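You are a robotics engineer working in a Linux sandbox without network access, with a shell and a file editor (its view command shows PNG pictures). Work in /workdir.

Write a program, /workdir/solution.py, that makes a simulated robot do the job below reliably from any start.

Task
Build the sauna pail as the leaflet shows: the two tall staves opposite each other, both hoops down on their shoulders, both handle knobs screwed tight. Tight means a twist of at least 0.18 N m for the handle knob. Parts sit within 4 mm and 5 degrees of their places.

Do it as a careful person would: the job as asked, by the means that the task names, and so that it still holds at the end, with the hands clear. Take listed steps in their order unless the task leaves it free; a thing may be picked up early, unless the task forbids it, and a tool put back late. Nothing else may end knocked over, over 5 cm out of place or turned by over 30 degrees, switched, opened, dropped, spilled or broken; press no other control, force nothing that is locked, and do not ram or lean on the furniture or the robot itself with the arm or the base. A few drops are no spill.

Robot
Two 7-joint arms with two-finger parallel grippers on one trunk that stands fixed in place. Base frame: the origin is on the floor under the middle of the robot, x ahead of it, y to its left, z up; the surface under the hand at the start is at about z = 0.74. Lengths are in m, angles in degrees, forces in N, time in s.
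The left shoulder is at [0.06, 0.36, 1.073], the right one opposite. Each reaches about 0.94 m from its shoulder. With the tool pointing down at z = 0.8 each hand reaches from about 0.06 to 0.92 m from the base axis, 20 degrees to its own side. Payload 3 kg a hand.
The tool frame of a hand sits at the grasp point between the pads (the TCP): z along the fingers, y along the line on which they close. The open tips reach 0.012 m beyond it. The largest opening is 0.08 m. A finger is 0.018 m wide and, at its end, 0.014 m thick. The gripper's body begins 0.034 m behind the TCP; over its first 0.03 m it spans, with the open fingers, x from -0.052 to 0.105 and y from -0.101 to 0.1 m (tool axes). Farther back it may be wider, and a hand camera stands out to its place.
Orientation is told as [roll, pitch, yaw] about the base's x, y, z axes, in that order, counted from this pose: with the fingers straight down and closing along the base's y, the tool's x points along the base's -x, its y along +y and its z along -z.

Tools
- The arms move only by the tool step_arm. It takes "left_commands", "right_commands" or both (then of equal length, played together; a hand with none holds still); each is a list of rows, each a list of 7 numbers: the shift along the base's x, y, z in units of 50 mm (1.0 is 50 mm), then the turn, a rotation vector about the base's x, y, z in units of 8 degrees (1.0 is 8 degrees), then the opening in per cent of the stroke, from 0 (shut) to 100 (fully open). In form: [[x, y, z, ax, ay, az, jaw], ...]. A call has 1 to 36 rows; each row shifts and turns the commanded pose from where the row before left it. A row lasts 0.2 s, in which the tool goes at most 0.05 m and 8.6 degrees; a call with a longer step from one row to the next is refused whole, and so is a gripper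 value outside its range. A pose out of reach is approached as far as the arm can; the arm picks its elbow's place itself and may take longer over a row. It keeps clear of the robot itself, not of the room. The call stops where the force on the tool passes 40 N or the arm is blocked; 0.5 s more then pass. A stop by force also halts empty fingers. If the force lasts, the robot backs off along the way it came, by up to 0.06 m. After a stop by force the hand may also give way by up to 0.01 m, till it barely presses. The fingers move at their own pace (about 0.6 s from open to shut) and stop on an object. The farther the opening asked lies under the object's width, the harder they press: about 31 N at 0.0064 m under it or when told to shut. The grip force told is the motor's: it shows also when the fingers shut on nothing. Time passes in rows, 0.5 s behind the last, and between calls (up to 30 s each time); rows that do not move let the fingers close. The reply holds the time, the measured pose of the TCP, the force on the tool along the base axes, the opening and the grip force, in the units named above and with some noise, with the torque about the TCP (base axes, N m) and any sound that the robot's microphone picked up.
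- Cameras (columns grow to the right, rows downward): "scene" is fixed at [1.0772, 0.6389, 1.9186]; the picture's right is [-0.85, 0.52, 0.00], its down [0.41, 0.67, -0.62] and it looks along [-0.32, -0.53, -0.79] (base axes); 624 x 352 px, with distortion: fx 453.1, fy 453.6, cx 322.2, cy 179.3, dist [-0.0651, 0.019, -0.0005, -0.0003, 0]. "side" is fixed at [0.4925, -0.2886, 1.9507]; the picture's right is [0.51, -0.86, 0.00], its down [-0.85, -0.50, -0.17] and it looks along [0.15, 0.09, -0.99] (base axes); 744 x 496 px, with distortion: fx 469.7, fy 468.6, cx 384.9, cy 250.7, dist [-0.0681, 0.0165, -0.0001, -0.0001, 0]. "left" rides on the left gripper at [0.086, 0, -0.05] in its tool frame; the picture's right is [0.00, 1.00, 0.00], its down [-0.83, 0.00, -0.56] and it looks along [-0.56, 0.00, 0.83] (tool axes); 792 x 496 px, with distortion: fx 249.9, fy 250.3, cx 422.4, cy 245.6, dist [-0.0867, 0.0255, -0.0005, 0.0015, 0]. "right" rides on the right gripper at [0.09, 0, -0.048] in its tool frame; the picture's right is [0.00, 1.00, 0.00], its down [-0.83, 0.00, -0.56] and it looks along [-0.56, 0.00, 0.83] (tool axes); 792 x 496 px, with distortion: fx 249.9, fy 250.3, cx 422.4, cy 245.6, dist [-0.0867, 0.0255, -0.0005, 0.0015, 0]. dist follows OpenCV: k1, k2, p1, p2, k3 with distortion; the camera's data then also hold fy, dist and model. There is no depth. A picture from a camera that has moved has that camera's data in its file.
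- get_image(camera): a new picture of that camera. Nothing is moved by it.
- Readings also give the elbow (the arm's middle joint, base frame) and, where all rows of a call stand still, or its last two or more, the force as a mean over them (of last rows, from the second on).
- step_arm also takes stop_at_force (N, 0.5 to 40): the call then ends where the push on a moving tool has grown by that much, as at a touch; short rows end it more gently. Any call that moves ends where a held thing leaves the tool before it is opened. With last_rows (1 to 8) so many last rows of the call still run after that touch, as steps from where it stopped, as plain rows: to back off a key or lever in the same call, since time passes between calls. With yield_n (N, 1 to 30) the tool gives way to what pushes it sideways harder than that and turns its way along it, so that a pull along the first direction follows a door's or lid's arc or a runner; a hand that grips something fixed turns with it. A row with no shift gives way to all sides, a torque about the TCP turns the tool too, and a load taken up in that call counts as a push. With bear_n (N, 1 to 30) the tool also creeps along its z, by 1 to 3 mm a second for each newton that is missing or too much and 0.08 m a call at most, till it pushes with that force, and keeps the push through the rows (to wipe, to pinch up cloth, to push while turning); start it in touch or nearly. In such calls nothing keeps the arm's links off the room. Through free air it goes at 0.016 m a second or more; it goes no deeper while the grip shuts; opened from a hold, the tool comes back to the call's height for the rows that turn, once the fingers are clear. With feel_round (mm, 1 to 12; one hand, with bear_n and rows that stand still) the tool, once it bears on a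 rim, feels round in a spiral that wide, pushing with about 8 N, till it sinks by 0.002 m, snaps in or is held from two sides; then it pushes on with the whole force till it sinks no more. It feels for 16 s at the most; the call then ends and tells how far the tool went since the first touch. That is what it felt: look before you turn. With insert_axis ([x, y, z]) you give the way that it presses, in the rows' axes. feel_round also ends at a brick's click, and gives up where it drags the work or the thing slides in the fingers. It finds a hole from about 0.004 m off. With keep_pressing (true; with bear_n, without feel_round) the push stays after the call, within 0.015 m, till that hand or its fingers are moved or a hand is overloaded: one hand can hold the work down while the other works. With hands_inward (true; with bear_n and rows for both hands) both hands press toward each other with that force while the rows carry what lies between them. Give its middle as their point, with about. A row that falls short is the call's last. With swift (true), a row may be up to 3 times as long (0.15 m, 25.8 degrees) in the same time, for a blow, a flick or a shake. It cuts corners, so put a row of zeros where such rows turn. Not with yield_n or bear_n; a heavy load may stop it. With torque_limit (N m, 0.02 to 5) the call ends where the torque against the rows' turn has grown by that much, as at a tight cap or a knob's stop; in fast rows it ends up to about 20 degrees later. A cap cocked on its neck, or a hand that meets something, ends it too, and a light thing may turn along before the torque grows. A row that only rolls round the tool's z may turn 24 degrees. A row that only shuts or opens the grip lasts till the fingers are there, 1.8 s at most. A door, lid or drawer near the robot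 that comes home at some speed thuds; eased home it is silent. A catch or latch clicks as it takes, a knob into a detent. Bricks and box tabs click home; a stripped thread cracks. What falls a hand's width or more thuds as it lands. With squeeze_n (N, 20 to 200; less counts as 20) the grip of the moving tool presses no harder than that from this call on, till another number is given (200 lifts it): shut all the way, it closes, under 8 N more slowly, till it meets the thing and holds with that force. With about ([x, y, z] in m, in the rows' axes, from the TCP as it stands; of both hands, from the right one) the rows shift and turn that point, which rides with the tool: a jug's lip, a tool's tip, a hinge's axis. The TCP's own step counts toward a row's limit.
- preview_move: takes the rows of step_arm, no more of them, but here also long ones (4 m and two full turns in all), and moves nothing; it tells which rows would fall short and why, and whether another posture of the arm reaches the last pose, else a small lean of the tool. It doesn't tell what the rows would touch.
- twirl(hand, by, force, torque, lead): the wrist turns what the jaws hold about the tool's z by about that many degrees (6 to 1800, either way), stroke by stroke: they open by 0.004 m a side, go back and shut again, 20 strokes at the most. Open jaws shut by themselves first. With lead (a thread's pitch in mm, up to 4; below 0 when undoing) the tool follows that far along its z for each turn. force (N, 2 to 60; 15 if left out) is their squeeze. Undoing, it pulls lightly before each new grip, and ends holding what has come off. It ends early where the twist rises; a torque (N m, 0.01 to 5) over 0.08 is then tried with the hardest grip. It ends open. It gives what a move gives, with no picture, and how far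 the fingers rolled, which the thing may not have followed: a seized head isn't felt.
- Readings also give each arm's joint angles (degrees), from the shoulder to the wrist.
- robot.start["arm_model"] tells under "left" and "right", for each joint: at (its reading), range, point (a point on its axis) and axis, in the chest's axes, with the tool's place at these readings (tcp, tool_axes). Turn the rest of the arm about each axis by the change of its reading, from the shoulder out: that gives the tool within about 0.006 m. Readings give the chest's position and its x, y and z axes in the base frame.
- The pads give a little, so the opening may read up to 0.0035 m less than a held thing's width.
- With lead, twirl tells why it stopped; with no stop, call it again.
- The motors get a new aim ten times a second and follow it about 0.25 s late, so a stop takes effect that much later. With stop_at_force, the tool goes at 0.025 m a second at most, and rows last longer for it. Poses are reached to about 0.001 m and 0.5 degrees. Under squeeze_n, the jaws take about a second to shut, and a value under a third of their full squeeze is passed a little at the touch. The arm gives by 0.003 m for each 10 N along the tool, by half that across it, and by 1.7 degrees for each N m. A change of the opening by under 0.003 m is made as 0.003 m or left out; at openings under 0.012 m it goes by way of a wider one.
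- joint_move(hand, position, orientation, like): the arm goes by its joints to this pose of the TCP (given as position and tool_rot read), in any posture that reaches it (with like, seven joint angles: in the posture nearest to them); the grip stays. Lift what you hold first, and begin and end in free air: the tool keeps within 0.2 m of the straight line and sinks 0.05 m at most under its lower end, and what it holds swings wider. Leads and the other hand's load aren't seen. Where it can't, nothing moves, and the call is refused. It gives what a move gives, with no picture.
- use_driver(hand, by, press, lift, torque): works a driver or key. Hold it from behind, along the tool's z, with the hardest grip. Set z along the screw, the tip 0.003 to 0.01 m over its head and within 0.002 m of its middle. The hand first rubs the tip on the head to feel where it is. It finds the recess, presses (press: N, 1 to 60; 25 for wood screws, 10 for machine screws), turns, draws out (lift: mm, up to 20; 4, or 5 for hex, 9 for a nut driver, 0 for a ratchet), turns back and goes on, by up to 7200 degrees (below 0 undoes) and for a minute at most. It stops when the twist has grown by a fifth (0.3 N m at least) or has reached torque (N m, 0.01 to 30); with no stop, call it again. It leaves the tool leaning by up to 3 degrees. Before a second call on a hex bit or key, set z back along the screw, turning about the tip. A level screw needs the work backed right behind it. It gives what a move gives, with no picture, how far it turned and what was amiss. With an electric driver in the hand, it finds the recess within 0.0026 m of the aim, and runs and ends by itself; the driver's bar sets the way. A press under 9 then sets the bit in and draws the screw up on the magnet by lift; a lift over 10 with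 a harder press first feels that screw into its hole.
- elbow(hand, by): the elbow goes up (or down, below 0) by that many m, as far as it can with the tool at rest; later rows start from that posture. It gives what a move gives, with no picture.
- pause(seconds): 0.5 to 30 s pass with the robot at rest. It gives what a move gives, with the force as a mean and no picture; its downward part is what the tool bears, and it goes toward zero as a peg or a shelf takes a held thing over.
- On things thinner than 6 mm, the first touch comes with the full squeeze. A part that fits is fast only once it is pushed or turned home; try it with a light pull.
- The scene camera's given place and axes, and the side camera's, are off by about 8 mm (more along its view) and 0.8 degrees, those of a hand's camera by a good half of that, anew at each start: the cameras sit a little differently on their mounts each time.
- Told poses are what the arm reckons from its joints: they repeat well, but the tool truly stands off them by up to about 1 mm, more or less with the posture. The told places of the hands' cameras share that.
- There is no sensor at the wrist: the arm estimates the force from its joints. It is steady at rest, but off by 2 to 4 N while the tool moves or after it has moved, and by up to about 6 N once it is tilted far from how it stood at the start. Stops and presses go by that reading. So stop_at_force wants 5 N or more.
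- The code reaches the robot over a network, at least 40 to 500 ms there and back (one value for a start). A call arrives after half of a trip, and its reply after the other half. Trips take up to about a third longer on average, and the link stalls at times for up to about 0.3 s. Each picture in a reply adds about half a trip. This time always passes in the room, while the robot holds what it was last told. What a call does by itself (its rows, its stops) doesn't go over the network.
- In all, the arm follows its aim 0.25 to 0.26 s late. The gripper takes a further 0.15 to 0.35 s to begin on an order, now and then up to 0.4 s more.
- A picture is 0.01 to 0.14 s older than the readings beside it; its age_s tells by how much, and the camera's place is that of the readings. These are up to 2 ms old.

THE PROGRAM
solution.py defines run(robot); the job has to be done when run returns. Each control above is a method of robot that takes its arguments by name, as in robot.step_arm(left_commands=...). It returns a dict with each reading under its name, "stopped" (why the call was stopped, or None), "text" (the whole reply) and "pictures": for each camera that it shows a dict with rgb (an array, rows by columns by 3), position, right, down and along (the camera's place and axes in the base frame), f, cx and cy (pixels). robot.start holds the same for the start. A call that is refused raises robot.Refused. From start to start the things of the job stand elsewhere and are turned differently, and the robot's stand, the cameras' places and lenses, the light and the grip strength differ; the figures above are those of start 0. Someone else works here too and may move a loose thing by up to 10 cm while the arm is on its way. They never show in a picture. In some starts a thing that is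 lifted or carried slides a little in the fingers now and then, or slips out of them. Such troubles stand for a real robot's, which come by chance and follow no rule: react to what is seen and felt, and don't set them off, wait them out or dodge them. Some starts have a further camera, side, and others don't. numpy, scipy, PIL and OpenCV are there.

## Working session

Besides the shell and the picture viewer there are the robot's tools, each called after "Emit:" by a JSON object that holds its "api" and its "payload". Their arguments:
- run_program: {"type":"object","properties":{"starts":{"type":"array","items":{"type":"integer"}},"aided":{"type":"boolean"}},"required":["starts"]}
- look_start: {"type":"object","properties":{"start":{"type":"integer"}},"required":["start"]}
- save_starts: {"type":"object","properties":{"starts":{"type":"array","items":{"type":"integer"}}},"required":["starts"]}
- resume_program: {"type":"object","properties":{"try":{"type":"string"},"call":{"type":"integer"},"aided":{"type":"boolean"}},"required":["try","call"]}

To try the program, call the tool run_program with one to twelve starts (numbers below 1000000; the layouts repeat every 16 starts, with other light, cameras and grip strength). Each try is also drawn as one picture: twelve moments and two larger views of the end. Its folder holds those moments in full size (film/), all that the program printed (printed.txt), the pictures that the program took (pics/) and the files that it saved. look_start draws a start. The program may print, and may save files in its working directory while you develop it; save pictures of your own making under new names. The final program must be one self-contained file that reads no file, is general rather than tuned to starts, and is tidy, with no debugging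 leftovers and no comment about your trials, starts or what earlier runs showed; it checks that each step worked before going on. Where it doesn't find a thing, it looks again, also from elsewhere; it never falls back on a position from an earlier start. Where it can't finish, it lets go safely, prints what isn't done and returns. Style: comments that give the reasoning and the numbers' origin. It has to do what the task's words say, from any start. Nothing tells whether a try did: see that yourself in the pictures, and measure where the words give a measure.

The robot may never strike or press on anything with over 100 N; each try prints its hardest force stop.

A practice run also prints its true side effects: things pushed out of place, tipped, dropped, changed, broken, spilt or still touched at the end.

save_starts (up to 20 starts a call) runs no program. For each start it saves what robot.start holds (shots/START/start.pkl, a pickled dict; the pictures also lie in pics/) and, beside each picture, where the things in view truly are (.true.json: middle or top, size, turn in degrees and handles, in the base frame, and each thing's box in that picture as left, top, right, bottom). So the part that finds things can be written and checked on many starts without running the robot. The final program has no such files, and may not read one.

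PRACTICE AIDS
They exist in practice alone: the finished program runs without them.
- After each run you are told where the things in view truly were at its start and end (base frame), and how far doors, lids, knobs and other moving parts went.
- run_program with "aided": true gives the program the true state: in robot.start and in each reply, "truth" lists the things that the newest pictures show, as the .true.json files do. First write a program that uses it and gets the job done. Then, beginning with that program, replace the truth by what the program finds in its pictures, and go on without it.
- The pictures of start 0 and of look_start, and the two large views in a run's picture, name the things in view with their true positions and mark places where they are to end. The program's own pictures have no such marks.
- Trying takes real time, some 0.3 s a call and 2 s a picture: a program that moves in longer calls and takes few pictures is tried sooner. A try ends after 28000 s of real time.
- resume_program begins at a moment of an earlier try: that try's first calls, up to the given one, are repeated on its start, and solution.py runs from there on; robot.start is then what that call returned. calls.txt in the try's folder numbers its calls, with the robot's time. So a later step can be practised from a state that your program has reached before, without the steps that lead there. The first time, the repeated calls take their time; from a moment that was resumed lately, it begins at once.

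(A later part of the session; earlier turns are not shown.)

```bash
cd /workdir; sed -n 1,330p dev/src/60_job.py
```

```text
# ------------------------------------------------------------------ the job

def stave_grips(tall):
    """Across the thickness near the top, either way round. Leaning the hand over, and gripping
    5 mm off the middle, lets it pass close by a tall stave's neck."""
    x, z, width = (-0.0004, NECK_HEIGHT - 0.009, 0.010) if tall else (0.0006, STAVE_HEIGHT - 0.014, 0.012)
    angles = [(-20, 0), (-30, 0), (-40, 0), (-47, 0), (-53, 0)] if tall else [(0, 0), (-14, 0), (14, 0), (-30, 0.005)]
    return [Grip(tool(-offset * heading(yaw) + (x, 0, z), yaw, lean), width, 0.036, abs(lean) / 60)
            for yaw in (-90, 90) for lean, offset in angles]


def ear_grips(radius, z, leans):
    """The camera is over the hoop's middle, and the hand leans outward."""
    return [Grip(frame(yaw=ear) @ tool((radius, 0, z), 0, lean), 0.0136, 0.04, abs(lean - leans[0]) / 30)
            for ear in (0, 180) for lean in leans]


def wall_grips(radius, z, turns, leans):
    """One finger inside a round wall and one outside."""
    return [Grip(frame(yaw=turn) @ tool((radius, 0, z), yaw, lean), 0.0025, 0.03, abs(lean) / 60)
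            for turn in turns for yaw in (-90, 90) for lean in leans]


def bar_grips(offsets, leans):
    """Across the width; towards an end where the pail leaves no room for the hand in the middle."""
    return [Grip(frame(yaw=yaw) @ tool((x, 0, 0.016 if lean else 0.0135), 0, lean), 0.0256, 0.045, abs(x) / 0.05 + abs(lean) / 40)
            for yaw in (0, 180) for x in offsets for lean in leans]


def knob_grips(pitch, leans):
    """Best with each pad on two lobes."""
    return [Grip(tool((0, 0, 0.017 if lean else 0.015), yaw, lean), 0.029, 0.05, abs(lean) / 40 + bool(yaw % 60))
            for yaw in range(0, 360, pitch) for lean in leans]


# Grips for setting a part in its place, and spare ones for only laying it down elsewhere.
STAVE_GRIPS = {SHORT: stave_grips(False), TALL: stave_grips(True)}
GRIPS = {WIDE_HOOP: ear_grips(0.108, 0.017, (37, 45)),
         NARROW_HOOP: ear_grips(0.0995, 0.0135, (0, 10)),
         LINER: wall_grips(LINER_RADIUS - 0.0015, LINER_HEIGHT + 0.001, range(0, 360, 30), [0]),
         BAR: bar_grips([0], (0, 15)),
         KNOB: knob_grips(60, [0])}
PAST_EARS = [turn for turn in range(0, 360, 15) if abs(wrap(turn, 180)) > 20]
SPARE_GRIPS = {WIDE_HOOP: wall_grips(0.092, 0.017, PAST_EARS, (0, -30, 30)),
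               NARROW_HOOP: wall_grips(0.088, 0.016, PAST_EARS, (0, -30, 30)),
               LINER: wall_grips(LINER_RADIUS - 0.0015, LINER_HEIGHT - 0.003, range(0, 360, 30), (0, -30, 30)),
               BAR: bar_grips((0, -0.03, 0.03, -0.06, 0.06, -0.086, 0.086), (0, -20, 20, -40, 40, 55)),
               KNOB: knob_grips(30, (0, -15, -30, 20, 35, 50))}
# Heights over the bottom on a part's way down. It stops just above each edge that it could catch
# on, and just below where a picture can tell that it has passed. The last height is its seat's.
LEVELS = {WIDE_HOOP: (STUD_HEIGHT + 0.02, STAVE_HEIGHT + 0.01, SHOULDERS[1] + 0.005, SHOULDERS[0]),
          NARROW_HOOP: (STUD_HEIGHT + 0.02, NECK_HEIGHT + 0.005, NECK_HEIGHT - 0.015, STAVE_HEIGHT + 0.005, SHOULDERS[1]),
          LINER: (STUD_HEIGHT + 0.02, NECK_HEIGHT + 0.005, STAVE_HEIGHT + 0.005, STAVE_HEIGHT - 0.03, 0),
          BAR: (STUD_HEIGHT + 0.062, STUD_HEIGHT + 0.017, STUD_HEIGHT + 0.004, STUD_HEIGHT - 0.009, NECK_HEIGHT),
          KNOB: (STUD_HEIGHT + 0.03, STUD_HEIGHT)}
STAVE_LIFT = TENON + STAVE_HEIGHT + 0.02  # takes a tenon over the short staves
FINGERTIP = 0.012
NEAR_ENOUGH = 0.69  # the pail's middle from the right shoulder; the upright hand reaches 0.79 m
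ASKED, TWIST_ERROR = 0.18, 0.02  # N m: the task's twist, and the scatter of its reading
# The thread takes the stud from 0.7 mm off at most: aims in rings, no farther than twice that apart.
KNOB_AIMS = circle(0, 2) + circle(0.001, 6) + circle(0.002, 10) + circle(0.003, 14)
SCREWED = spread((1.5, 1.5, 2), (0.1, 0.1, 10))
TRIES = 5
Way = namedtuple("Way", "cost arm grip seat")


class Job(Bench):
    def __init__(self, robot):
        super().__init__(robot)
        somewhere = frame(TABLE * UP)
        self.pail = Thing("pail", BOTTOM, somewhere)
        self.rack = Thing("rack", RACK, somewhere)
        self.staves = [Thing("short stave", SHORT, slot, self.rack) for slot in RACK_SLOTS]
        self.wide = Thing("wide hoop", WIDE_HOOP, somewhere)
        self.narrow = Thing("narrow hoop", NARROW_HOOP, somewhere)
        self.liner = Thing("liner", LINER, somewhere)
        self.bar = Thing("handle bar", BAR, somewhere)
        self.knobs = [Thing(name, KNOB, somewhere) for name in ("first knob", "second knob")]
        self.parts = [self.wide, self.narrow, self.liner, self.bar] + self.knobs  # in the leaflet's order
        self.done, self.plan = [], []
        self.overviews = 0

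    @property
    def filled(self):
        """The staves in the pail by their slots' numbers. The tall ones go into 0 and 6."""
        slots = {round(yaw_of(stave.local) / 30) % 12: stave for stave in self.staves if stave.parent is self.pail}
        return {k: stave for k, stave in slots.items() if stave.rests_on(Place(SLOTS[k], self.pail))}

    def seats(self, part):
        """The part's place in the pail, in each turn that will do. The hoops' ears stand square to the handle."""
        level = LEVELS[part.shape][-1]
        if part in self.knobs:
            return [Place(SLOTS[6 * self.knobs.index(part)] @ frame(level * UP), self.pail)]
        yaws = {LINER: range(0, 360, 30), BAR: (0, 180)}.get(part.shape, (-90, 90))
        return [Place(frame((BOTTOM_HEIGHT + level) * UP, yaw), self.pail) for yaw in yaws]

    # -------------------------------------------------------------- finding the parts

    def overview(self):
        """Pictures of the table from above everything on it, with the hand turned three ways.
        Each further time they are taken from other places."""
        side, views = (0, 1, -1)[self.overviews % 3], []
        self.overviews += 1
        for x, y, yaw in OVERVIEW:
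            self.travel(self.right, tool((x - 0.04 * side, y + 0.07 * side, 1.11), yaw + 20 * side))
            views.append(self.right.look())
        return views

    def find_parts(self):
        self.things = []
        for arm in (self.left, self.right):
            arm.step(arm.rows(arm.path([(shifted(arm.pose, (1.12 - arm.position[2]) * UP), FREE)])))
        self.park(self.left)
        views = self.overview()
        # The camera's mount is unknown so far: find the bottom in one picture, then fit both to all.
        if not any(self.search(self.pail, [view], freedom=spread((10, 10, 8), (0.5, 0.5, 10))) for view in views):
            raise Trouble("the pail's bottom is not to be seen")
        self.pail.pose = on_table(self.pail.pose)
        self.things.append(self.pail)
        for count in range(1, len(views) + 1):
            fit(self.pail, views[:count], self.things, reach=0.012, calibrate=True)
        self.things += [self.rack] + self.staves
        for stave in self.staves:
            stave.name, stave.shape = "short stave", SHORT
        if not self.search(self.rack, views):
            raise Trouble("the rack is not to be seen")
        for stave in sorted(self.staves, key=lambda stave: self.neck_seen(stave, views))[-2:]:
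            stave.name, stave.shape = "tall stave", TALL
        for part in [self.liner, self.wide, self.narrow, self.bar] + self.knobs:
            if not self.search(part, views):
                raise Trouble(f"the {part.name} is not to be seen")
            self.things.append(part)
        self.top = bare_table(views, self.things)
        if not self.calibrate(self.right, self.pail, [(180, -20), (70, 0), (-50, -25)], views):
            raise Trouble("the pictures of the pail's bottom don't agree")

    def neck_seen(self, stave, views):
        neck = Thing("neck", NECK, stave.pose)
        return match([neck], views, self.things + [neck])[0]

    def calibrate(self, arm, thing, angles, views=()):
        """Close looks at a thing's slots from several sides tell how the camera sits on the hand."""
        views, before = list(views) + self.views_of(arm, thing.position, angles, 0.13), (arm.mount, thing.pose)
        for reach in (0.015, 0.005):
            thing.pose = on_table(thing.pose)
            fit(thing, views, self.things, reach=reach, calibrate=True)
        # Each picture has to agree: the thing may have been moved between two of them.
        shares = [share for share, count in (match([thing], [view], self.things) for view in views) if count >= FEW]
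        say('shares', np.round(shares, 2))
        arm.calibrated = len(shares) >= 3 and min(shares) >= SURE
        if not arm.calibrated:
            arm.mount, thing.pose = before
        return arm.calibrated

    def use(self, arm):
        """Gets an arm ready to work. The two arms' readings disagree by up to 3 mm, so each goes
        by its own camera."""
        self.park(self.left if arm is self.right else self.right)
        if not arm.calibrated and not self.calibrate(arm, self.rack, [(0, 0), (90, -15), (-90, -15), (-170, 0)]):
            self.seek(self.use(self.right), self.rack)
            raise Trouble("the pictures of the rack don't agree")
        return arm

    # -------------------------------------------------------------- planning

    def sites(self):
        return [Thing("stave", TALL if k % 6 == 0 else SHORT, slot, self.pail) for k, slot in enumerate(SLOTS)]

    def plan_staves(self):
        """The cheapest (stave, grip, slot) sequence in the leaflet's order, or None. Whether a grip
        can be used depends on which staves stand near it then, in the rack and in the pail."""
        arm, filled = self.right, self.filled
        sites = self.sites() + [stave for stave in self.staves if stave not in filled.values()]
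        room, ways = Room(sites + [t for t in self.things if t not in self.staves]), {}
        for k, site in enumerate(sites):
            for n, grip in enumerate(STAVE_GRIPS[site.shape] if k not in filled else []):
                rise = 0.08 if site.shape is TALL and k < 12 else STAVE_LIFT
                gaps, cost = self.column(arm, site.pose @ grip.pose, grip.opening, room, rise)
                outside = shifted(site.pose @ frame((0.01 * (k < 12), 0, 0)) @ grip.pose, rise * UP)
                if gaps is not None and gaps[len(sites):].min() > SNUG and arm.posture(outside):
                    ways[k, n] = cost + grip.cost, {m for m in range(len(sites)) if m != k and gaps[m] < SNUG}
        moves = {}
        for (source, n), (slot, m) in itertools.product(ways, ways):
            if slot < 12 <= source and n == m and sites[source].shape is sites[slot].shape:
                (one, beside), (two, near) = ways[source, n], ways[slot, n]
                moves.setdefault((source, slot), []).append((one + two, n, (beside | near) - {source, slot}))
        known = {}

        def best(taken):
            empty = [[k for k in ks if k not in taken] for ks in ((0, 6), range(1, 6), range(7, 12))]
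            slots = empty[0] or next((side for side in empty[1:] if 0 < len(side) < 5), empty[1] + empty[2])
            if slots and taken not in known:
                known[taken] = np.inf, None
                for source, slot in itertools.product(taken, slots):
                    free = [(cost, n) for cost, n, blocks in moves.get((source, slot), []) if taken.isdisjoint(blocks)]
                    if free:
                        cost, n = min(free)
                        after, rest = best(taken ^ {source, slot})
                        cost += after + 0.5 * ({(slot - 1) % 12, (slot + 1) % 12} <= taken)  # a tight fit
                        if cost < known[taken][0]:
                            known[taken] = cost, [(sites[source], STAVE_GRIPS[sites[source].shape][n], slot)] + rest
            return known[taken] if slots else (0.0, [])

        return best(frozenset(filled) | frozenset(range(12, len(sites))))[1]

    def room_for(self, part):
        """The other things as they will stand when the part's turn has come."""
        earlier = self.parts[:self.parts.index(part)]
        seated = [Thing(t.name, t.shape, self.seats(t)[0].pose) for t in earlier]
        return Room(self.sites() + seated + [t for t in self.things if t not in self.staves + earlier + [part]])

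    def ways(self, part):
        """The ways of holding the part in its place. The knobs are left to the right arm."""
        room, levels = self.room_for(part), LEVELS[part.shape]
        arms = [self.right] if part in self.knobs else [self.right, self.left]
        for arm, grip, seat in itertools.product(arms, GRIPS[part.shape], self.seats(part)):
            cost = self.effort(arm, seat.pose, grip, room, levels[0] - levels[-1])
            if cost < np.inf:
                yield Way(cost + (arm is self.left), arm, grip, seat)

    def cheapest(self, ways, pose, room):
        """Of the ways, the best one for also having the hand on the thing at that pose, or None."""
        best, least = None, np.inf
        for way in sorted(ways, key=lambda way: way.cost):
            cost = way.cost + self.effort(way.arm, pose, way.grip, room) if way.cost < least else np.inf
            if cost < least:
                best, least = way, cost
        return best

    def choose_handle(self):
        """Numbers the slots so that the whole job can be done where the bottom is. The tall staves
        best stand 25 degrees left of the right arm's line of reach: then its last joint has room
        for all the others."""
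        start, away = self.pail.pose, (self.pail.position - self.right.shoulder)[:2]
        turns = sorted(range(0, 360, 30), key=lambda turn: abs(wrap(yaw_of(start) + turn - bearing(away) - 25)))
        for turn in turns[:3] if np.linalg.norm(away) < NEAR_ENOUGH else []:
            self.pail.pose = start @ frame(yaw=turn)
            if all(any(self.ways(part)) for part in self.parts) and self.plan_staves():
                return True
        self.pail.pose = start
        return False

    # -------------------------------------------------------------- making room

    def choose_site(self):
        """The least shift of the bottom after which the job can be done, small things aside.
        It is aimed 15 mm nearer than it need be, since it lags behind the fingers that draw it."""
        start, small = self.pail.pose, [self.bar] + self.knobs
        room = self.room([self.pail] + small)
        poses = (pose for pose in self.free_places(self.pail, pitch=0.0125, despite=small)
                 if np.linalg.norm((pose[:3, 3] - self.right.shoulder)[:2]) < NEAR_ENOUGH - 0.015
                 and room.gaps([(BOTTOM, placed(start, p)) for p in np.linspace(start[:3, 3], pose[:3, 3], 8)[2:]]).min() > 0)
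        for pose in itertools.chain([start], itertools.islice(poses, 60)):
            self.pail.pose = placed(start, pose[:3, 3])
            good = self.choose_handle()
            self.pail.pose = placed(self.pail.pose, start[:3, 3])
            if good:
                return (pose - start)[:3, 3] * (1, 1, 0)
        raise Trouble("there is no place for the pail within reach")

    def prepare(self):
        """Once the pail stands, it can't be drawn nearer, nor can the hand get at small things close to it."""
        shift = self.choose_site()
        for part in [self.bar] + self.knobs:
            self.make_room(part, shift)
        if shift.any():
            self.draw(self.pail, shift)
            if not self.choose_handle():
                raise Trouble("the pail's bottom did not follow")

    def draw(self, thing, shift):
        """Slides a flat thing along under two fingertips."""
        arm, room = self.right, self.room([thing])
        away = (thing.position - arm.shoulder) * (1, 1, 0)
        spot = thing.position - np.clip(np.linalg.norm(away) - 0.75, 0, 0.06) * unit(away) + (thing.shape.high[2] + FINGERTIP) * UP
        grips = [Grip(inverse(thing.pose) @ tool(spot, bearing(away) + turn), 0, 0.06, abs(turn) / 180) for turn in range(-180, 180, 30)]
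        way = self.cheapest([Way(self.effort(arm, thing.pose, grip, room), arm, grip, None) for grip in grips],
                            shifted(thing.pose, shift), room)
        if way is None:
            raise Trouble(f"the {thing.name} is out of reach")
        arm.opening = way.grip.opening
        self.travel(arm, shifted(thing.pose @ way.grip.pose, 0.025 * UP))
        self.confirm(arm, thing, [arm.look()])
        # The arm gives 3 mm for 10 N, which is more than the bottom weighs; 2 mm are for errors.
        # It has to creep up to the touch, or its own mass strikes with 40 N.
        pose = shifted(thing.pose @ way.grip.pose, -0.005 * UP)
        arm.step(arm.rows(arm.path([(shifted(pose, 0.009 * UP), FINE), (pose, 0.0012), (shifted(pose, shift), FINE)])))
        thing.pose = shifted(thing.pose, (arm.position - pose[:3, 3]) * (1, 1, 0))  # as far as it got
        arm.go((shifted(arm.pose, 0.1 * UP), NEAR), rest=1)
        views = [arm.look()]
        if not self.track(thing, views, reach=0.008):
            self.confirm(arm, thing, views)

    def make_room(self, part, shift=np.zeros(3)):
        """Gives the way to take the part and seat it when its turn has come and the pail is shifted
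        by so much, or None. If there will be none as it lies, it is laid down elsewhere now."""
        self.pail.pose = shifted(self.pail.pose, shift)
        ways, then = list(self.ways(part)), self.room_for(part)
        self.pail.pose = shifted(self.pail.pose, -shift)

        def way_from(pose):
            in_the_way = shift.any() and then.gaps([(part.shape, pose)]).min() < SNUG
            return None if in_the_way else self.cheapest(ways, pose, then)

        if ways and way_from(part.pose) is None:
            now = self.room([part])
            spares = [Way(self.effort(arm, part.pose, grip, now) + (arm is self.left), arm, grip, None)
                      for arm in (self.right, self.left) for grip in SPARE_GRIPS[part.shape]]
            spares = [way for way in spares if way.cost < np.inf]
            turns = [0] if part.shape in (KNOB, LINER) else range(-90, 90, 15)
            for pose in self.free_places(part, turns) if spares else []:
                # With a margin, as it won't lie exactly there.
                if all(way_from(shifted(pose, 0.008 * heading(angle))) for angle in (0, 120, 240)):
                    spare = self.cheapest(spares, pose, now)
                    if spare:
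                        self.pick(self.use(spare.arm), part, spare.grip, Place(pose))
                        self.put_down(spare.arm, Place(pose))
                        break
        return way_from(part.pose)

    # -------------------------------------------------------------- the leaflet's steps

    def next_stave(self):
        if not self.filled:
            self.prepare()
        # The places change a little with each look; a plan that has held so far still holds then.
        self.plan = self.plan_staves() or [move for move in self.plan if move[0].parent is self.rack]
        if not self.plan:
```

```bash
cd /workdir; sed -n 331,700p dev/src/60_job.py
```

```text
            raise Trouble("the staves are out of reach")
        stave, grip, slot = self.plan[0]
        arm, seat = self.use(self.right), Place(SLOTS[slot], self.pail)
        self.pick(arm, stave, grip, seat, STAVE_LIFT)
        # The staves are wedges: 6 mm further out there are 3 mm more between the neighbours.
        self.lower(arm, seat, [(0.006, 0, 0.06 if stave.shape is TALL else STAVE_LIFT), (0.006, 0, TENON + 0.006)])

    def fetch(self, part):
        way = self.make_room(part)
        if way is None:
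            raise Trouble(f"the {part.name} is out of reach")
        self.pick(self.use(way.arm), part, way.grip, way.seat)
        return way.arm, way.seat

    def seated(self, part):
        return any(part.rests_on(seat) for seat in self.seats(part))

    def set_part(self, part):
        """A hoop, the liner or the bar."""
        if not self.seated(part):
            arm, seat = self.fetch(part)
            stops = [(0, 0, level - LEVELS[part.shape][-1]) for level in LEVELS[part.shape][:-1]]
            if part is self.bar:
                height = stops.pop(0)[2]
                one, two = self.survey(arm, seat, [(0, side, height) for side in (0.048, -0.048)], (0, 6))
                seat = Place(frame((*(one + two)[:2] / 2, seat.local[2, 3]), yaw_of(seat.local) + bearing(one - two)), self.pail)
            self.lower(arm, seat, stops, surveyed=part is self.bar)
        # The hand's camera has not seen a hoop go down the last part of the way.
        if part in (self.wide, self.narrow):
            self.sits(part, part.place, self.side_views(self.use(self.right)))
            if not self.seated(part):
                raise Trouble(f"the {part.name} is not down on its shoulder")
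        self.done.append(part)

    def side_views(self, arm):
        """The pail from the robot's side, along the handle and across it."""
        yaws = sorted((yaw_of(self.pail.pose) + turn for turn in range(0, 360, 90)), key=lambda yaw: abs(wrap(yaw - 40)))
        return self.views_of(arm, self.pail.position, [(yaw, -25) for yaw in yaws[:2]], 0.2, back=0.19)

    def survey(self, arm, seat, offsets, slots):
        """Gives the studs' tips in the pail's frame. The tall staves have some play, and the held
        thing hides their studs: so it is moved to either side, and each stave's lean is measured."""
        views = []
        for offset in offsets:
            self.travel(arm, self.holding(arm, seat, offset))
            views.append(self.watch(arm, seat))
        self.confirm(arm, self.pail, views)
        for slot in slots:
            self.track(self.filled[slot], views, LEANING, start=self.pail.pose @ SLOTS[slot])
        return [carry(self.filled[slot].local, STUD_HEIGHT * UP) for slot in slots]

    def start_knob(self, knob, slot):
        """Sets the knob on its stud, and keeps the fingers shut on it."""
        arm, seat = self.fetch(knob)
        turn = tool_angles(arm.grip.pose)[0]  # taken off, so that the camera is over the pail's middle
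        seat = Place(seat.local @ frame(yaw=-turn), self.pail)
        tip, = self.survey(arm, seat, [carry(frame(yaw=turn), (-0.015, side, 0.02)) for side in (0.035, -0.035)], [slot])
        seat = Place(placed(seat.local, tip), self.pail)
        self.travel(arm, self.holding(arm, seat, (0, 0, 0.008)))
        # The stud enters the thread by 3 mm, which shows against a first touch beside the hole.
        heights = []
        for x, y in [0.006 * heading(turn + 90)[:2], *KNOB_AIMS]:
            self.watch(arm, seat)
            arm.go((self.holding(arm, seat, (x, y, 0.004)), FINE), rest=1)
            arm.touch(*(self.holding(arm, seat, (x, y, z)) for z in (0.003, -0.006)))
            arm.step(arm.still(4), bear_n=6)
            heights.append((knob.position - seat.position)[2])
            say('knob touch', delta(seat.pose, knob.pose))
            if heights[-1] < heights[0] - 0.0015:
                knob.place, arm.held = Place(inverse(self.pail.pose) @ knob.pose, self.pail), None
                return
            arm.go((shifted(arm.pose, 0.008 * UP), FINE), rest=1)
        raise Trouble(f"the {knob.name} won't go on its stud")

    def grip_knob(self, knob):
        """Comes down round a knob on its stud, with the last joint near the middle of its range."""
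        arm = self.right
        yaw = tool_angles(arm.pose)[0] + arm.sense * (arm.joints[6] - arm.last_joint.mean()) + 45
        pose = tool(knob.position + 0.0155 * UP, yaw_of(knob.pose) + 60 * round((yaw - yaw_of(knob.pose)) / 60))
        arm.opening = 0.044
        self.travel(arm, shifted(pose, 0.015 * UP))
        arm.go((pose, FINE))

    def find_knob(self, knob, seat):
        """Lets go of a knob and sees how far down its stud it is."""
        arm = self.right
        arm.set_opening(0.044)
        arm.go((shifted(arm.pose, 0.015 * UP), FINE), rest=1)
        views, found = [arm.look()], []
        knob.place = Place(seat.pose)  # has no say while the pail, which may have turned along, is fitted
        self.track(self.pail, views, reach=0.008)
        for rise, yaw in itertools.product((0, 0.003, 0.006), (0, 20, 40)):
            knob.place = Place(seat.local @ frame(rise * UP, yaw), self.pail)
            fit(knob, views, self.things, SCREWED, 0.003)
            found.append((match([knob], views, self.things)[0] - 10 * rise, knob.local))
        share, knob.local = max(found, key=lambda result: result[0])
        say('knob seen', round(share, 2), delta(seat.pose, knob.pose))
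        if share < 0.5:
            arm.held = knob
            arm.lose()

    def set_knob(self, knob):
        arm, slot = self.right, 6 * self.knobs.index(knob)
        if knob.parent is self.pail:
            self.grip_knob(knob)
        else:
            self.start_knob(knob, slot)
        seat = Place(self.filled[slot].local @ frame((NECK_HEIGHT + BAR_HEIGHT) * UP), self.pail)
        # Six turns of an M6 thread, in calls of about a minute; never on till the fingertips are on the bar.
        for _ in range(6):
            reply = arm.read(self.robot.twirl(hand=arm.name, by=1800, force=15, torque=0.12, lead=1.0))
            if reply["stopped"] or (arm.position - seat.position)[2] < FINGERTIP:
                break
        self.find_knob(knob, seat)
        if knob.excess(seat) > 0.003:
            raise Trouble(f"the {knob.name} is not down on the bar")
        twist = self.tighten(knob)
        self.find_knob(knob, seat)
        if twist < ASKED + 1.5 * TWIST_ERROR:
            raise Trouble(f"the {knob.name} is not tight")
        self.done.append(knob)

    def tighten(self, knob):
        """Strokes of 6 degrees, each with a new grip, till one of them takes the twist asked for
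        with a safe margin. Gives the highest twist that the knob has taken."""
        arm, best = self.right, 0.0
        self.grip_knob(knob)
        for _ in range(12):
            arm.set_opening(0.0)
            # By its own weight the pail would turn along from 0.2 N m on; aiming 3 mm lower adds 10 N.
            arm.step([[0, 0, -0.003 / 0.05, 0, 0, 0, 0]] + [[0, 0, 0, 0, 0, -3 / 8, 0]] * 2 + arm.still(1))
            # The reading's error changes by 0.1 N m as the arm moves, but not as the fingers let go.
            loaded = arm.twist
            arm.set_opening(0.044)
            best = max(best, loaded - arm.twist)
            say('stroke', round(loaded - arm.twist, 2))
            arm.step([[0, 0, 0.003 / 0.05, 0, 0, 0, 100 * arm.opening / STROKE]])
            if best >= ASKED + 3.5 * TWIST_ERROR:
                break
        return best

    def inspect(self):
        """A last look at the whole pail. Gives the parts that it shows out of their places."""
        views = self.side_views(self.use(self.right))
        return [part for part in self.parts[:4] if self.sits(part, part.place, views) and not self.seated(part)]

    # -------------------------------------------------------------- when something goes wrong

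    def put_back(self, arm):
        if arm.source.parent is None:
            self.put_down(arm, arm.source)
        else:
            self.lower(arm, arm.source, [(0, 0, STAVE_LIFT), (0, 0, TENON + 0.006)])

    def locate(self, arm):
        """Finds what has slipped out: where it came from or where it was to go, or else on the table."""
        thing, below = arm.lost, arm.lost.place
        arm.set_opening(arm.grip.opening)
        for place in (arm.source, arm.target):
            if place.parent is not None and thing.shape is not KNOB and np.linalg.norm((place.position - below.position)[:2]) < 0.05:
                thing.place = place
                top = place.position + thing.shape.high[2] * UP
                views = self.side_views(arm) if thing in (self.wide, self.narrow) else self.views_of(arm, top, [(0, 0), (90, 0)], 0.08)
                if self.sits(thing, place, views):
                    break
        else:
            thing.place = below
            if thing.shape not in APPEARANCE or not self.seek(arm, thing):
                raise Trouble(f"the {thing.name} is not to be found")
        arm.lost = None

    def attempt(self, step, *arguments):
        """Each try at a step begins with empty hands, and with every thing's place known."""
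        for tries_left in reversed(range(TRIES)):
            try:
                for arm in (self.left, self.right):
                    if arm.held is not None:
                        self.put_back(arm)
                    if arm.lost is not None:
                        self.locate(arm)
                return step(*arguments)
            except (Trouble, self.robot.Refused) as trouble:
                if not tries_left:
                    raise Trouble(str(trouble)) from trouble

    def finish(self):
        """Sets down what is still held, and takes both hands clear."""
        for arm in (self.left, self.right):
            for place in itertools.islice(self.free_places(arm.held), 0, 40, 8) if arm.held else []:
                with suppress(Trouble, self.robot.Refused):
                    if arm.held is not None:
                        self.put_down(arm, Place(place))
            with suppress(Trouble, self.robot.Refused):
                arm.held = None
                arm.set_opening(max(arm.opening, 0.04))
                self.park(arm)

    # -------------------------------------------------------------- the order of work

    def build(self):
        if not self.right.calibrated:
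            self.attempt(self.find_parts)
        while len(self.filled) < 12:
            self.attempt(self.next_stave)
        for part in self.parts:
            if part not in self.done:
                self.attempt(self.set_knob if part in self.knobs else self.set_part, part)
        for part in self.attempt(self.inspect):
            self.done.remove(part)

    def undone(self):
        missing = 12 - len(self.filled)
        return [f"{missing} of the staves"] * (missing > 0) + [f"the {part.name}" for part in self.parts if part not in self.done]
```

```bash
cd /workdir; cat dev/drops.py; echo ------; cat dev/t21.py; echo ------; cat dev/t22.py; echo ------; cat dev/lib.py; echo -----; cat dev/debug.py; echo ----; cat dev/build.py
```

```text
import re
def drops(run,k):
    """[(name, state call, [look numbers])]"""
    out=[]; cur=None
    for l in open(rundir((run,k))+'/log.txt'):
        if 'DROPPED' in l: cur=[l.split()[2]+' '+l.split()[3],None,[]]
        elif cur and 'STATE' in l and 'dropped' in l: cur[1]=int(l.split()[2])
        elif cur and re.match(r'#\d+ get_image',l): cur[2].append(int(l[1:].split()[0]))
        elif 'VIEWS DONE' in l: out.append(cur); cur=None
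    return out
TRUE={16:(.728,-.079,.748),17:(.809,.274,.75),18:(.795,.028,.748),19:(.692,-.176,.778),21:(.691,-.078,.766),23:(.745,-.076,.772),24:(.671,-.318,.748),25:(.652,-.334,.749),28:(.64,-.114,.761),29:(.713,-.195,.776)}
def case(run,k,i=0):
    d=drops(run,k)[i]; J=loadstate((run,k),d[1]); t=J.right.lost
    vs=[loadlook((run,k),n,J)[1] for n in d[2]]
    if i: J.things.remove(next(s for s in J.staves if s.parent is None))
    return J,t,vs
------
exec(open('/workdir/dev/lib.py').read()); exec(open('/workdir/dev/drops.py').read())
import sys,resource
R=[]
say=lambda *a:R.append(a[0])
ims=[]
LOOSE=spread((8,8,8),(10,10,10))
for k in [int(a) for a in sys.argv[1:]] or TRUE:
    J,t,vs=case(38,k); others=[x for x in J.things if x is not t]; t0=time.time(); R.clear()
    cs=fallen_candidates(t,vs,WARM,others,J.top,count=8); t1=time.time(); res=[]
    mid=frame((t.shape.low+t.shape.high)/2)
    for c in cs:
        t.pose=c
        fit(t,vs,J.things,LOOSE,0.01,t.pose@mid); s,n=match([t],vs,J.things)
        res.append((round(s,2),round(n),t.pose))
    t.pose=max(res,key=lambda r:r[0])[2]; v=max(vs,key=lambda v:match([t],[v],J.things)[1]); u=(v.project((t.pose@mid)[None,:3,3])[0]*2).astype(int); ims.append(np.pad(overlay(v,[t],J.things,2)[::-1,::-1],((190,190),(190,190),(0,0)))[u[1]:u[1]+380,u[0]:u[0]+380][::-1,::-1]); save("a",ims,5)
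    print(k,f'{t1-t0:.1f}s {time.time()-t1:.1f}s','cands',[(r,round(1e3*np.linalg.norm((c@mid)[:3,3]-TRUE[k]))) for c,r in zip(cs,R)][:4],[(s,n,round(1e3*np.linalg.norm((p@mid)[:3,3]-TRUE[k])),round(apart(p,t.pose)[1])) for s,n,p in sorted(res,key=lambda r:-r[0])[:5]],flush=True)
print(resource.getrusage(0).ru_maxrss/1e3,'MB')
------
exec(open('/workdir/dev/lib.py').read()); exec(open('/workdir/dev/drops.py').read())
R=[]; say=lambda *a:R.append(a[0]); ims=[]
LOOSE=spread((8,8,8),(10,10,10))
cs=[case(38,k,1)+(k,) for k in (16,17,18,20,24,28,29)]
J=loadstate((36,42),327); cs.append((J,J.knobs[0],[loadlook((36,42),n,J)[1] for n in range(330,341,2)],42))
for J,t,vs,k in cs:
    if k in TRUE:
        J0,s,vs0=case(38,k); o=[x for x in J0.things if x is not s]; mid=frame((s.shape.low+s.shape.high)/2); res=[]
        for c in fallen_candidates(s,vs0,WARM,o,J0.top):
            s.pose=c; fit(s,vs0,J0.things,LOOSE,0.01,s.pose@mid); res.append((match([s],vs0,J0.things)[0],s.pose))
        s.pose=max(res,key=lambda r:r[0])[1]; J.things.append(s)
    others=[x for x in J.things if x is not t]; mid=frame((t.shape.low+t.shape.high)/2); res=[]; R.clear()
    for c in fallen_candidates(t,vs,WARM,others,J.top,count=12):
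        t.pose=c; fit(t,vs,J.things,LOOSE,0.006,t.pose@mid); s,n=match([t],vs,J.things); res.append((round(s,2),round(n),t.pose))
    res.sort(key=lambda r:-r[0]); t.pose=res[0][2]
    print(k,R[:2],np.round((t.pose@mid)[:3,3],3),[(s,n,round(tilt_of(p))) for s,n,p in res[:6]],flush=True)
    v=max(vs,key=lambda v:match([t],[v],J.things)[1]); u=(v.project((t.pose@mid)[None,:3,3])[0]*3).astype(int); ims.append(np.pad(overlay(v,[t],J.things,3)[::-1,::-1],((150,150),(150,150),(0,0)))[u[1]:u[1]+300,u[0]:u[0]+300][::-1,::-1])
save("a",ims,4)
------
# dev only: load the sources and fake a robot for offline work
import glob, pickle, time, json
SRC=''.join(open(f).read() for f in sorted(glob.glob('/workdir/dev/src/*.py')))
exec(compile(SRC,'solution','exec'))
class Fake:
    def __init__(s,k): s.start=pickle.load(open(f'/workdir/shots/{k}/start.pkl','rb'))
def oldview(arm,run,tag,width=0.08):
    p=list(pickle.load(open(f'{run}/{tag}.pkl','rb'))['pictures'].values())[0]
    arm.pose=camera_pose(p)@inverse(arm.camera); arm.width=width
    return View(p,arm)
def overlay(view,group,things,scale=2,crop=True):
    P,T,O,K=view.outline(group,things); im=cv2.resize(view.lens['rgb'],None,fx=scale,fy=scale,interpolation=cv2.INTER_CUBIC)
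    if len(P):
        off,slope,c=view.edges(P,T,O,K,0.002); u=(view.project(P)+.5)*scale-.5
        ok=(np.abs(off)<np.maximum(1.5,0.0012*np.linalg.norm(slope,axis=1)))&(c>1.5*FAINT)
        for p,g,k in zip(u,ok,K): cv2.circle(im,(int(round(p[0])),int(round(p[1]))),1,((0,255,0) if k!=2 else (0,255,255)) if g else ((255,0,0) if k!=2 else (255,0,255)),-1)
    return np.ascontiguousarray(im[::-1,::-1])
def save(name,ims,ncol=2):
    H=max(i.shape[0] for i in ims); W=max(i.shape[1] for i in ims)
    ims=[np.pad(i,((0,H-i.shape[0]),(0,W-i.shape[1]),(0,0))) for i in ims]
    while len(ims)%ncol: ims.append(ims[0]*0)
    cv2.imwrite(f'/workdir/v/{name}.png',np.vstack([np.hstack(ims[i:i+ncol]) for i in range(0,len(ims),ncol)])[...,::-1])
def show(t): return f"{t.name} {np.round(t.position*1e3,1)} yaw {yaw_of(t.pose):.1f} tilt {tilt_of(t.pose):.1f}"
_dbg=open('/workdir/dev/debug.py').read()
exec(_dbg[_dbg.index('SHAPES ='):_dbg.index('class Pick')]); exec(_dbg[_dbg.index('def plain'):_dbg.index('def checkpoint')]); exec(_dbg[_dbg.index('def delta'):_dbg.index('SHAPES =')])
def rundir(n): return glob.glob(f'/workdir/runs/{int(n):03d}_*')[0] if isinstance(n,int) else f'/workdir/runs/{n[0]:03d}_start{n[1]}'
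def loadlook(run,n,job=None):
    d=pickle.load(open(f'{rundir(run)}/look_{n:03d}.pkl','rb')); d['lens']['rgb']=cv2.imdecode(d['lens']['rgb'],1)
    J=job or Job(Fake(0))
    if job is None: restore(J,d['state'])
    A=getattr(J,d['arm']); keep=A.pose,A.width; st=d['state']['A'][d['arm']]; A.pose,A.width=st['pose'][1],st['width'][1]
    v=View(d['lens'],A)
    if job is not None: A.pose,A.width=keep
    return J,v
def loadstate(run,n):
    J=Job(Fake(0)); restore(J,pickle.load(open(f'{rundir(run)}/state_{n:03d}.pkl','rb'))); return J
def looks(run): return sorted(int(f[-7:-4]) for f in glob.glob(rundir(run)+'/look_*.pkl'))
-----


# ===================== DEV ONLY =====================
import pickle, time, base64, traceback
_run = run
class Tap:
    def __init__(s, robot): s.r = robot; s.n = 0; s.clock = 0; s.start = robot.start; s.Refused = robot.Refused; s.log = open('log.txt', 'w')
    def __getattr__(s, name):
        def call(**kw):
            rep = getattr(s.r, name)(**kw); s.n += 1; s.clock = rep.get('clock', s.clock); s.last = rep
            h = kw.get('hand') or ('left' if 'left_commands' in kw else 'right')
            if name != 'get_image' and h + '_position' in rep:
                s.log.write(f"#{s.n} t={s.clock:.1f} {name} {h} rows={len(kw.get(h + '_commands', []))} { {k: v for k, v in kw.items() if 'commands' not in k and k != 'hand'} } p={rep[h + '_position']} r={rep[h + '_tool_rot']} F={rep[h + '_contact_force']} M={rep[h + '_moment']} w={rep[h + '_gripper_width']} g={rep[h + '_gripper_force']} q={np.round(rep[h + '_joint angles']).astype(int).tolist()} stop={rep['stopped']}\n")
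                extra = [l for l in rep['text'].splitlines() if l.strip() and not l.split(':')[0].strip().startswith(('left_', 'right_', 'clock', 'chest'))]
                if extra: s.log.write('    ' + ' | '.join(extra)[:600] + '\n')
            else: s.log.write(f"#{s.n} {name} {kw if name == 'get_image' else rep.get('text', '')[:300]}\n")
            s.log.flush()
            return rep
        return call
def say(*a): TAP.log.write('  > ' + ' '.join(map(str, a)) + '\n'); TAP.log.flush()
def show(t): return f"{t.name} {np.round(t.position*1e3,1)} yaw {yaw_of(t.pose):.1f} tilt {tilt_of(t.pose):.1f}"
def delta(a, b):
    d = inverse(a) @ b; return f"{np.round(d[:3,3]*1e3,1)} {np.round(Rotation.from_matrix(d[:3,:3]).as_rotvec(degrees=True),1)}"
SHAPES = {k: v for k, v in list(globals().items()) if isinstance(v, Shape)}
class Pick(pickle.Pickler):
    def persistent_id(s, o):
        if isinstance(o, Shape): return next((k for k, v in SHAPES.items() if v is o), None)
        if isinstance(o, Tap): return 'robot'
class Unpick(pickle.Unpickler):
    def persistent_load(s, k): return TAP if k == 'robot' else SHAPES[k]
def plain(job):
    ts = job.things
    def ref(v):
        if isinstance(v, Thing): return ('T', next(i for i, t in enumerate(allt) if t is v))
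        if isinstance(v, Place): return ('P', (v.local, ref(v.parent)))
        if isinstance(v, Arm): return ('A', v.name)
        if isinstance(v, Grip): return ('G', tuple(v))
        if isinstance(v, list) or type(v) is tuple: return ('L', [ref(x) for x in v])
        if isinstance(v, dict): return ('D', {k: ref(x) for k, x in v.items()})
        return ('V', v)
    allt = [job.pail, job.rack, job.wide, job.narrow, job.liner, job.bar] + job.knobs + job.staves
    T = [(t.name, next((k for k, v in SHAPES.items() if v is t.shape), None), t.local, ref(t.parent)) for t in allt]
    J = {k: ref(v) for k, v in vars(job).items() if k not in ('robot', 'left', 'right', 'views')}
    A = {a.name: {k: ref(v) for k, v in vars(a).items() if k != 'robot'} for a in (job.left, job.right)}
    return dict(T=T, J=J, A=A)
def restore(job, st):
    allt = [job.pail, job.rack, job.wide, job.narrow, job.liner, job.bar] + job.knobs + job.staves
    def de(r):
        k, v = r
        return allt[v] if k == 'T' else Place(v[0], de(v[1])) if k == 'P' else Grip(*v) if k == 'G' else getattr(job, v) if k == 'A' else [de(x) for x in v] if k == 'L' else {a: de(x) for a, x in v.items()} if k == 'D' else v
    for t, (n, s, l, p) in zip(allt, st['T']): t.name, t.shape, t.local, t.parent = n, SHAPES[s] if s else t.shape, l, de(p)
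    for k, v in st['J'].items():
        if not isinstance(getattr(type(job), k, None), property): setattr(job, k, de(v))
    for n, a in st['A'].items():
        for k, v in a.items(): setattr(getattr(job, n), k, de(v))
def checkpoint(tag):
    if TAP: pickle.dump(plain(JOB), open(f'state_{TAP.n:03d}.pkl', 'wb')); say('STATE', TAP.n, tag)
def overlay(view, group, things, scale=1.5):
    P, T, O, K = view.outline(group, things); im = cv2.resize(view.lens['rgb'], None, fx=scale, fy=scale, interpolation=cv2.INTER_CUBIC)
    if len(P):
        off, slope, c = view.edges(P, T, O, K, 0.002); u = (view.project(P) + .5) * scale - .5
        ok = (np.abs(off) < np.maximum(1.5, 0.0012 * np.linalg.norm(slope, axis=1))) & (c > 1.5 * FAINT)
        for p, g, k in zip(u, ok, K): cv2.circle(im, (int(round(p[0])), int(round(p[1]))), 1, ((0, 255, 0) if k != 2 else (0, 255, 255)) if g else ((255, 0, 0) if k != 2 else (255, 0, 255)), -1)
    return np.ascontiguousarray(im[::-1, ::-1])
def hook(cls, name, after=None, before=None):
    if not hasattr(cls, name): return
    old = getattr(cls, name)
    def new(self, *a, **k):
        c = before(self, *a, **k) if before else None
        r = old(self, *a, **k)
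        if after: after(self, c, r, *a, **k)
        return r
    setattr(cls, name, new)
def _looked(arm, c, view):
    view.n = TAP.n; lens = dict(view.lens); lens['rgb'] = cv2.imencode('.png', lens['rgb'])[1]
    pickle.dump(dict(lens=lens, arm=arm.name, state=plain(JOB), truth=TAP.last.get('truth')), open(f'look_{TAP.n:03d}.pkl', 'wb'))
def _tracked(job, c, ok, thing, views, *a, **k):
    m = match(job.group(thing), views, job.things)
    say('track', thing.name, 'ok' if ok else 'FAILED', f'{m[0]:.2f} n={m[1]:.0f}', 'moved', delta(c, thing.pose), '->', show(thing))
def _searched(job, c, ok, thing, views, *a, **k):
    ts = job.things + [t for t in job.group(thing) if t not in job.things]; m = match(job.group(thing), views, ts)
    say('search', ok, f'{m[0]:.2f} n={m[1]:.0f}', show(thing))
TAP = JOB = None
def install():
    hook(Arm, 'look', _looked)
    hook(Bench, 'track', _tracked, lambda j, t, *a, **k: t.pose)
    hook(Bench, 'search', _searched)
    hook(Bench, 'follow', lambda j, c, ok, arm, view: say('follow', arm.held.name, 'ok' if arm.in_sight else 'FAILED', '%.2f n=%.0f' % match([arm.held], [view], j.things), round(view.ledges(arm.held, j.things), 1) if arm.held.shape in (SHORT, TALL) else '', 'SLID' * (c is not arm.grasp), 'in hand', delta(arm.grip.pose @ np.eye(4), inverse(arm.held.local))), lambda j, arm, v: arm.grasp)
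    hook(Bench, 'pick', before=lambda j, arm, t, g, *a, **k: say('PICK', arm.name, show(t), np.round(tool_angles(g.pose)), np.round(g.pose[:3, 3], 3)))
    hook(Bench, 'travel', lambda j, c, r, arm, goal, *a, **k: say('arrived', delta(goal, arm.pose), 'posture', (lambda p: p and (round(p.last_joint), round(p.swivel), round(p.stretch, 3), np.round(p.elbow, 2)))(arm.posture(goal)), 'elbow', np.round(arm.elbow, 2)))
    hook(Job, 'calibrate', lambda j, c, r, arm, *a, **k: say('mount', arm.name, delta(np.eye(4), arm.mount), show(j.pail)))
    for n in MARKS: hook(Job, n, before=lambda j, *a, n=n, **k: checkpoint(n + ' ' + ' '.join(x.name if isinstance(x, Thing) else str(np.round(tool_angles(x.pose))) if isinstance(x, Grip) else str(x) if isinstance(x, int) else '' for x in a)))
    build = Job.build
    def logged(self):
        try: build(self)
        except Trouble as e:
            say('GAVE UP', e, ' < '.join(f'{f.name}:{f.lineno}' for f in traceback.extract_tb((e.__cause__ or e).__traceback__)[::-1] if f.name != 'new')); raise
    Job.build = logged
    old = Trouble.__init__
    def init(self, *a): old(self, *a); say('TROUBLE', *a); print(TAP.n, *a)
    Trouble.__init__ = init
MARKS = ['draw', 'next_stave', 'set_part', 'set_knob', 'inspect', 'locate', 'put_back', 'finish', 'tighten']
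def run(robot):
    global TAP
    TAP = Tap(robot); install(); old = Job.__init__
    def init(self, robot):
        global JOB
        JOB = self
        if RESUME:
            now = robot.start; st, first, n = pickle.loads(base64.b64decode(RESUME)); robot.start = first; TAP.n = n
            old(self, robot); restore(self, st)
        else: old(self, robot)
    Job.__init__ = init
    try: (MAIN if 'MAIN' in globals() else _run)(TAP)
    except Exception as e:
        where = ' < '.join(f'{f.name}:{f.lineno}' for f in traceback.extract_tb(e.__traceback__)[::-1] if f.name not in ('new', 'run'))
        say('EXC', repr(e), where); print('EXC', repr(e)[:200], where[:200])
    checkpoint('end'); print('calls', TAP.n, 'clock', TAP.clock, 'cpu', round(time.process_time()))
----
# usage: build.py final | dev [main.py] [run_folder call]
import sys,glob,pickle,base64,re,shutil
src=''.join(open(f).read() for f in sorted(glob.glob('/workdir/dev/src/*.py')))
if sys.argv[1]!='final':
    args=sys.argv[2:]; src+=open('/workdir/dev/debug.py').read()
    if args and args[0].endswith('.py'): src+=open(args.pop(0)).read()
    res=None
    if args:
        st=pickle.load(open(f'{args[0]}/state_{int(args[1]):03d}.pkl','rb'))
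        first=pickle.load(open('/workdir/shots/0/start.pkl','rb'))
        for p in first['pictures'].values(): p.pop('rgb')
        res=base64.b64encode(pickle.dumps((st,first,int(args[1])))).decode()
    src+=f'\nRESUME = {res!r}\n'
compile(src,'solution.py','exec'); open('/workdir/solution.py','w').write(src)
```

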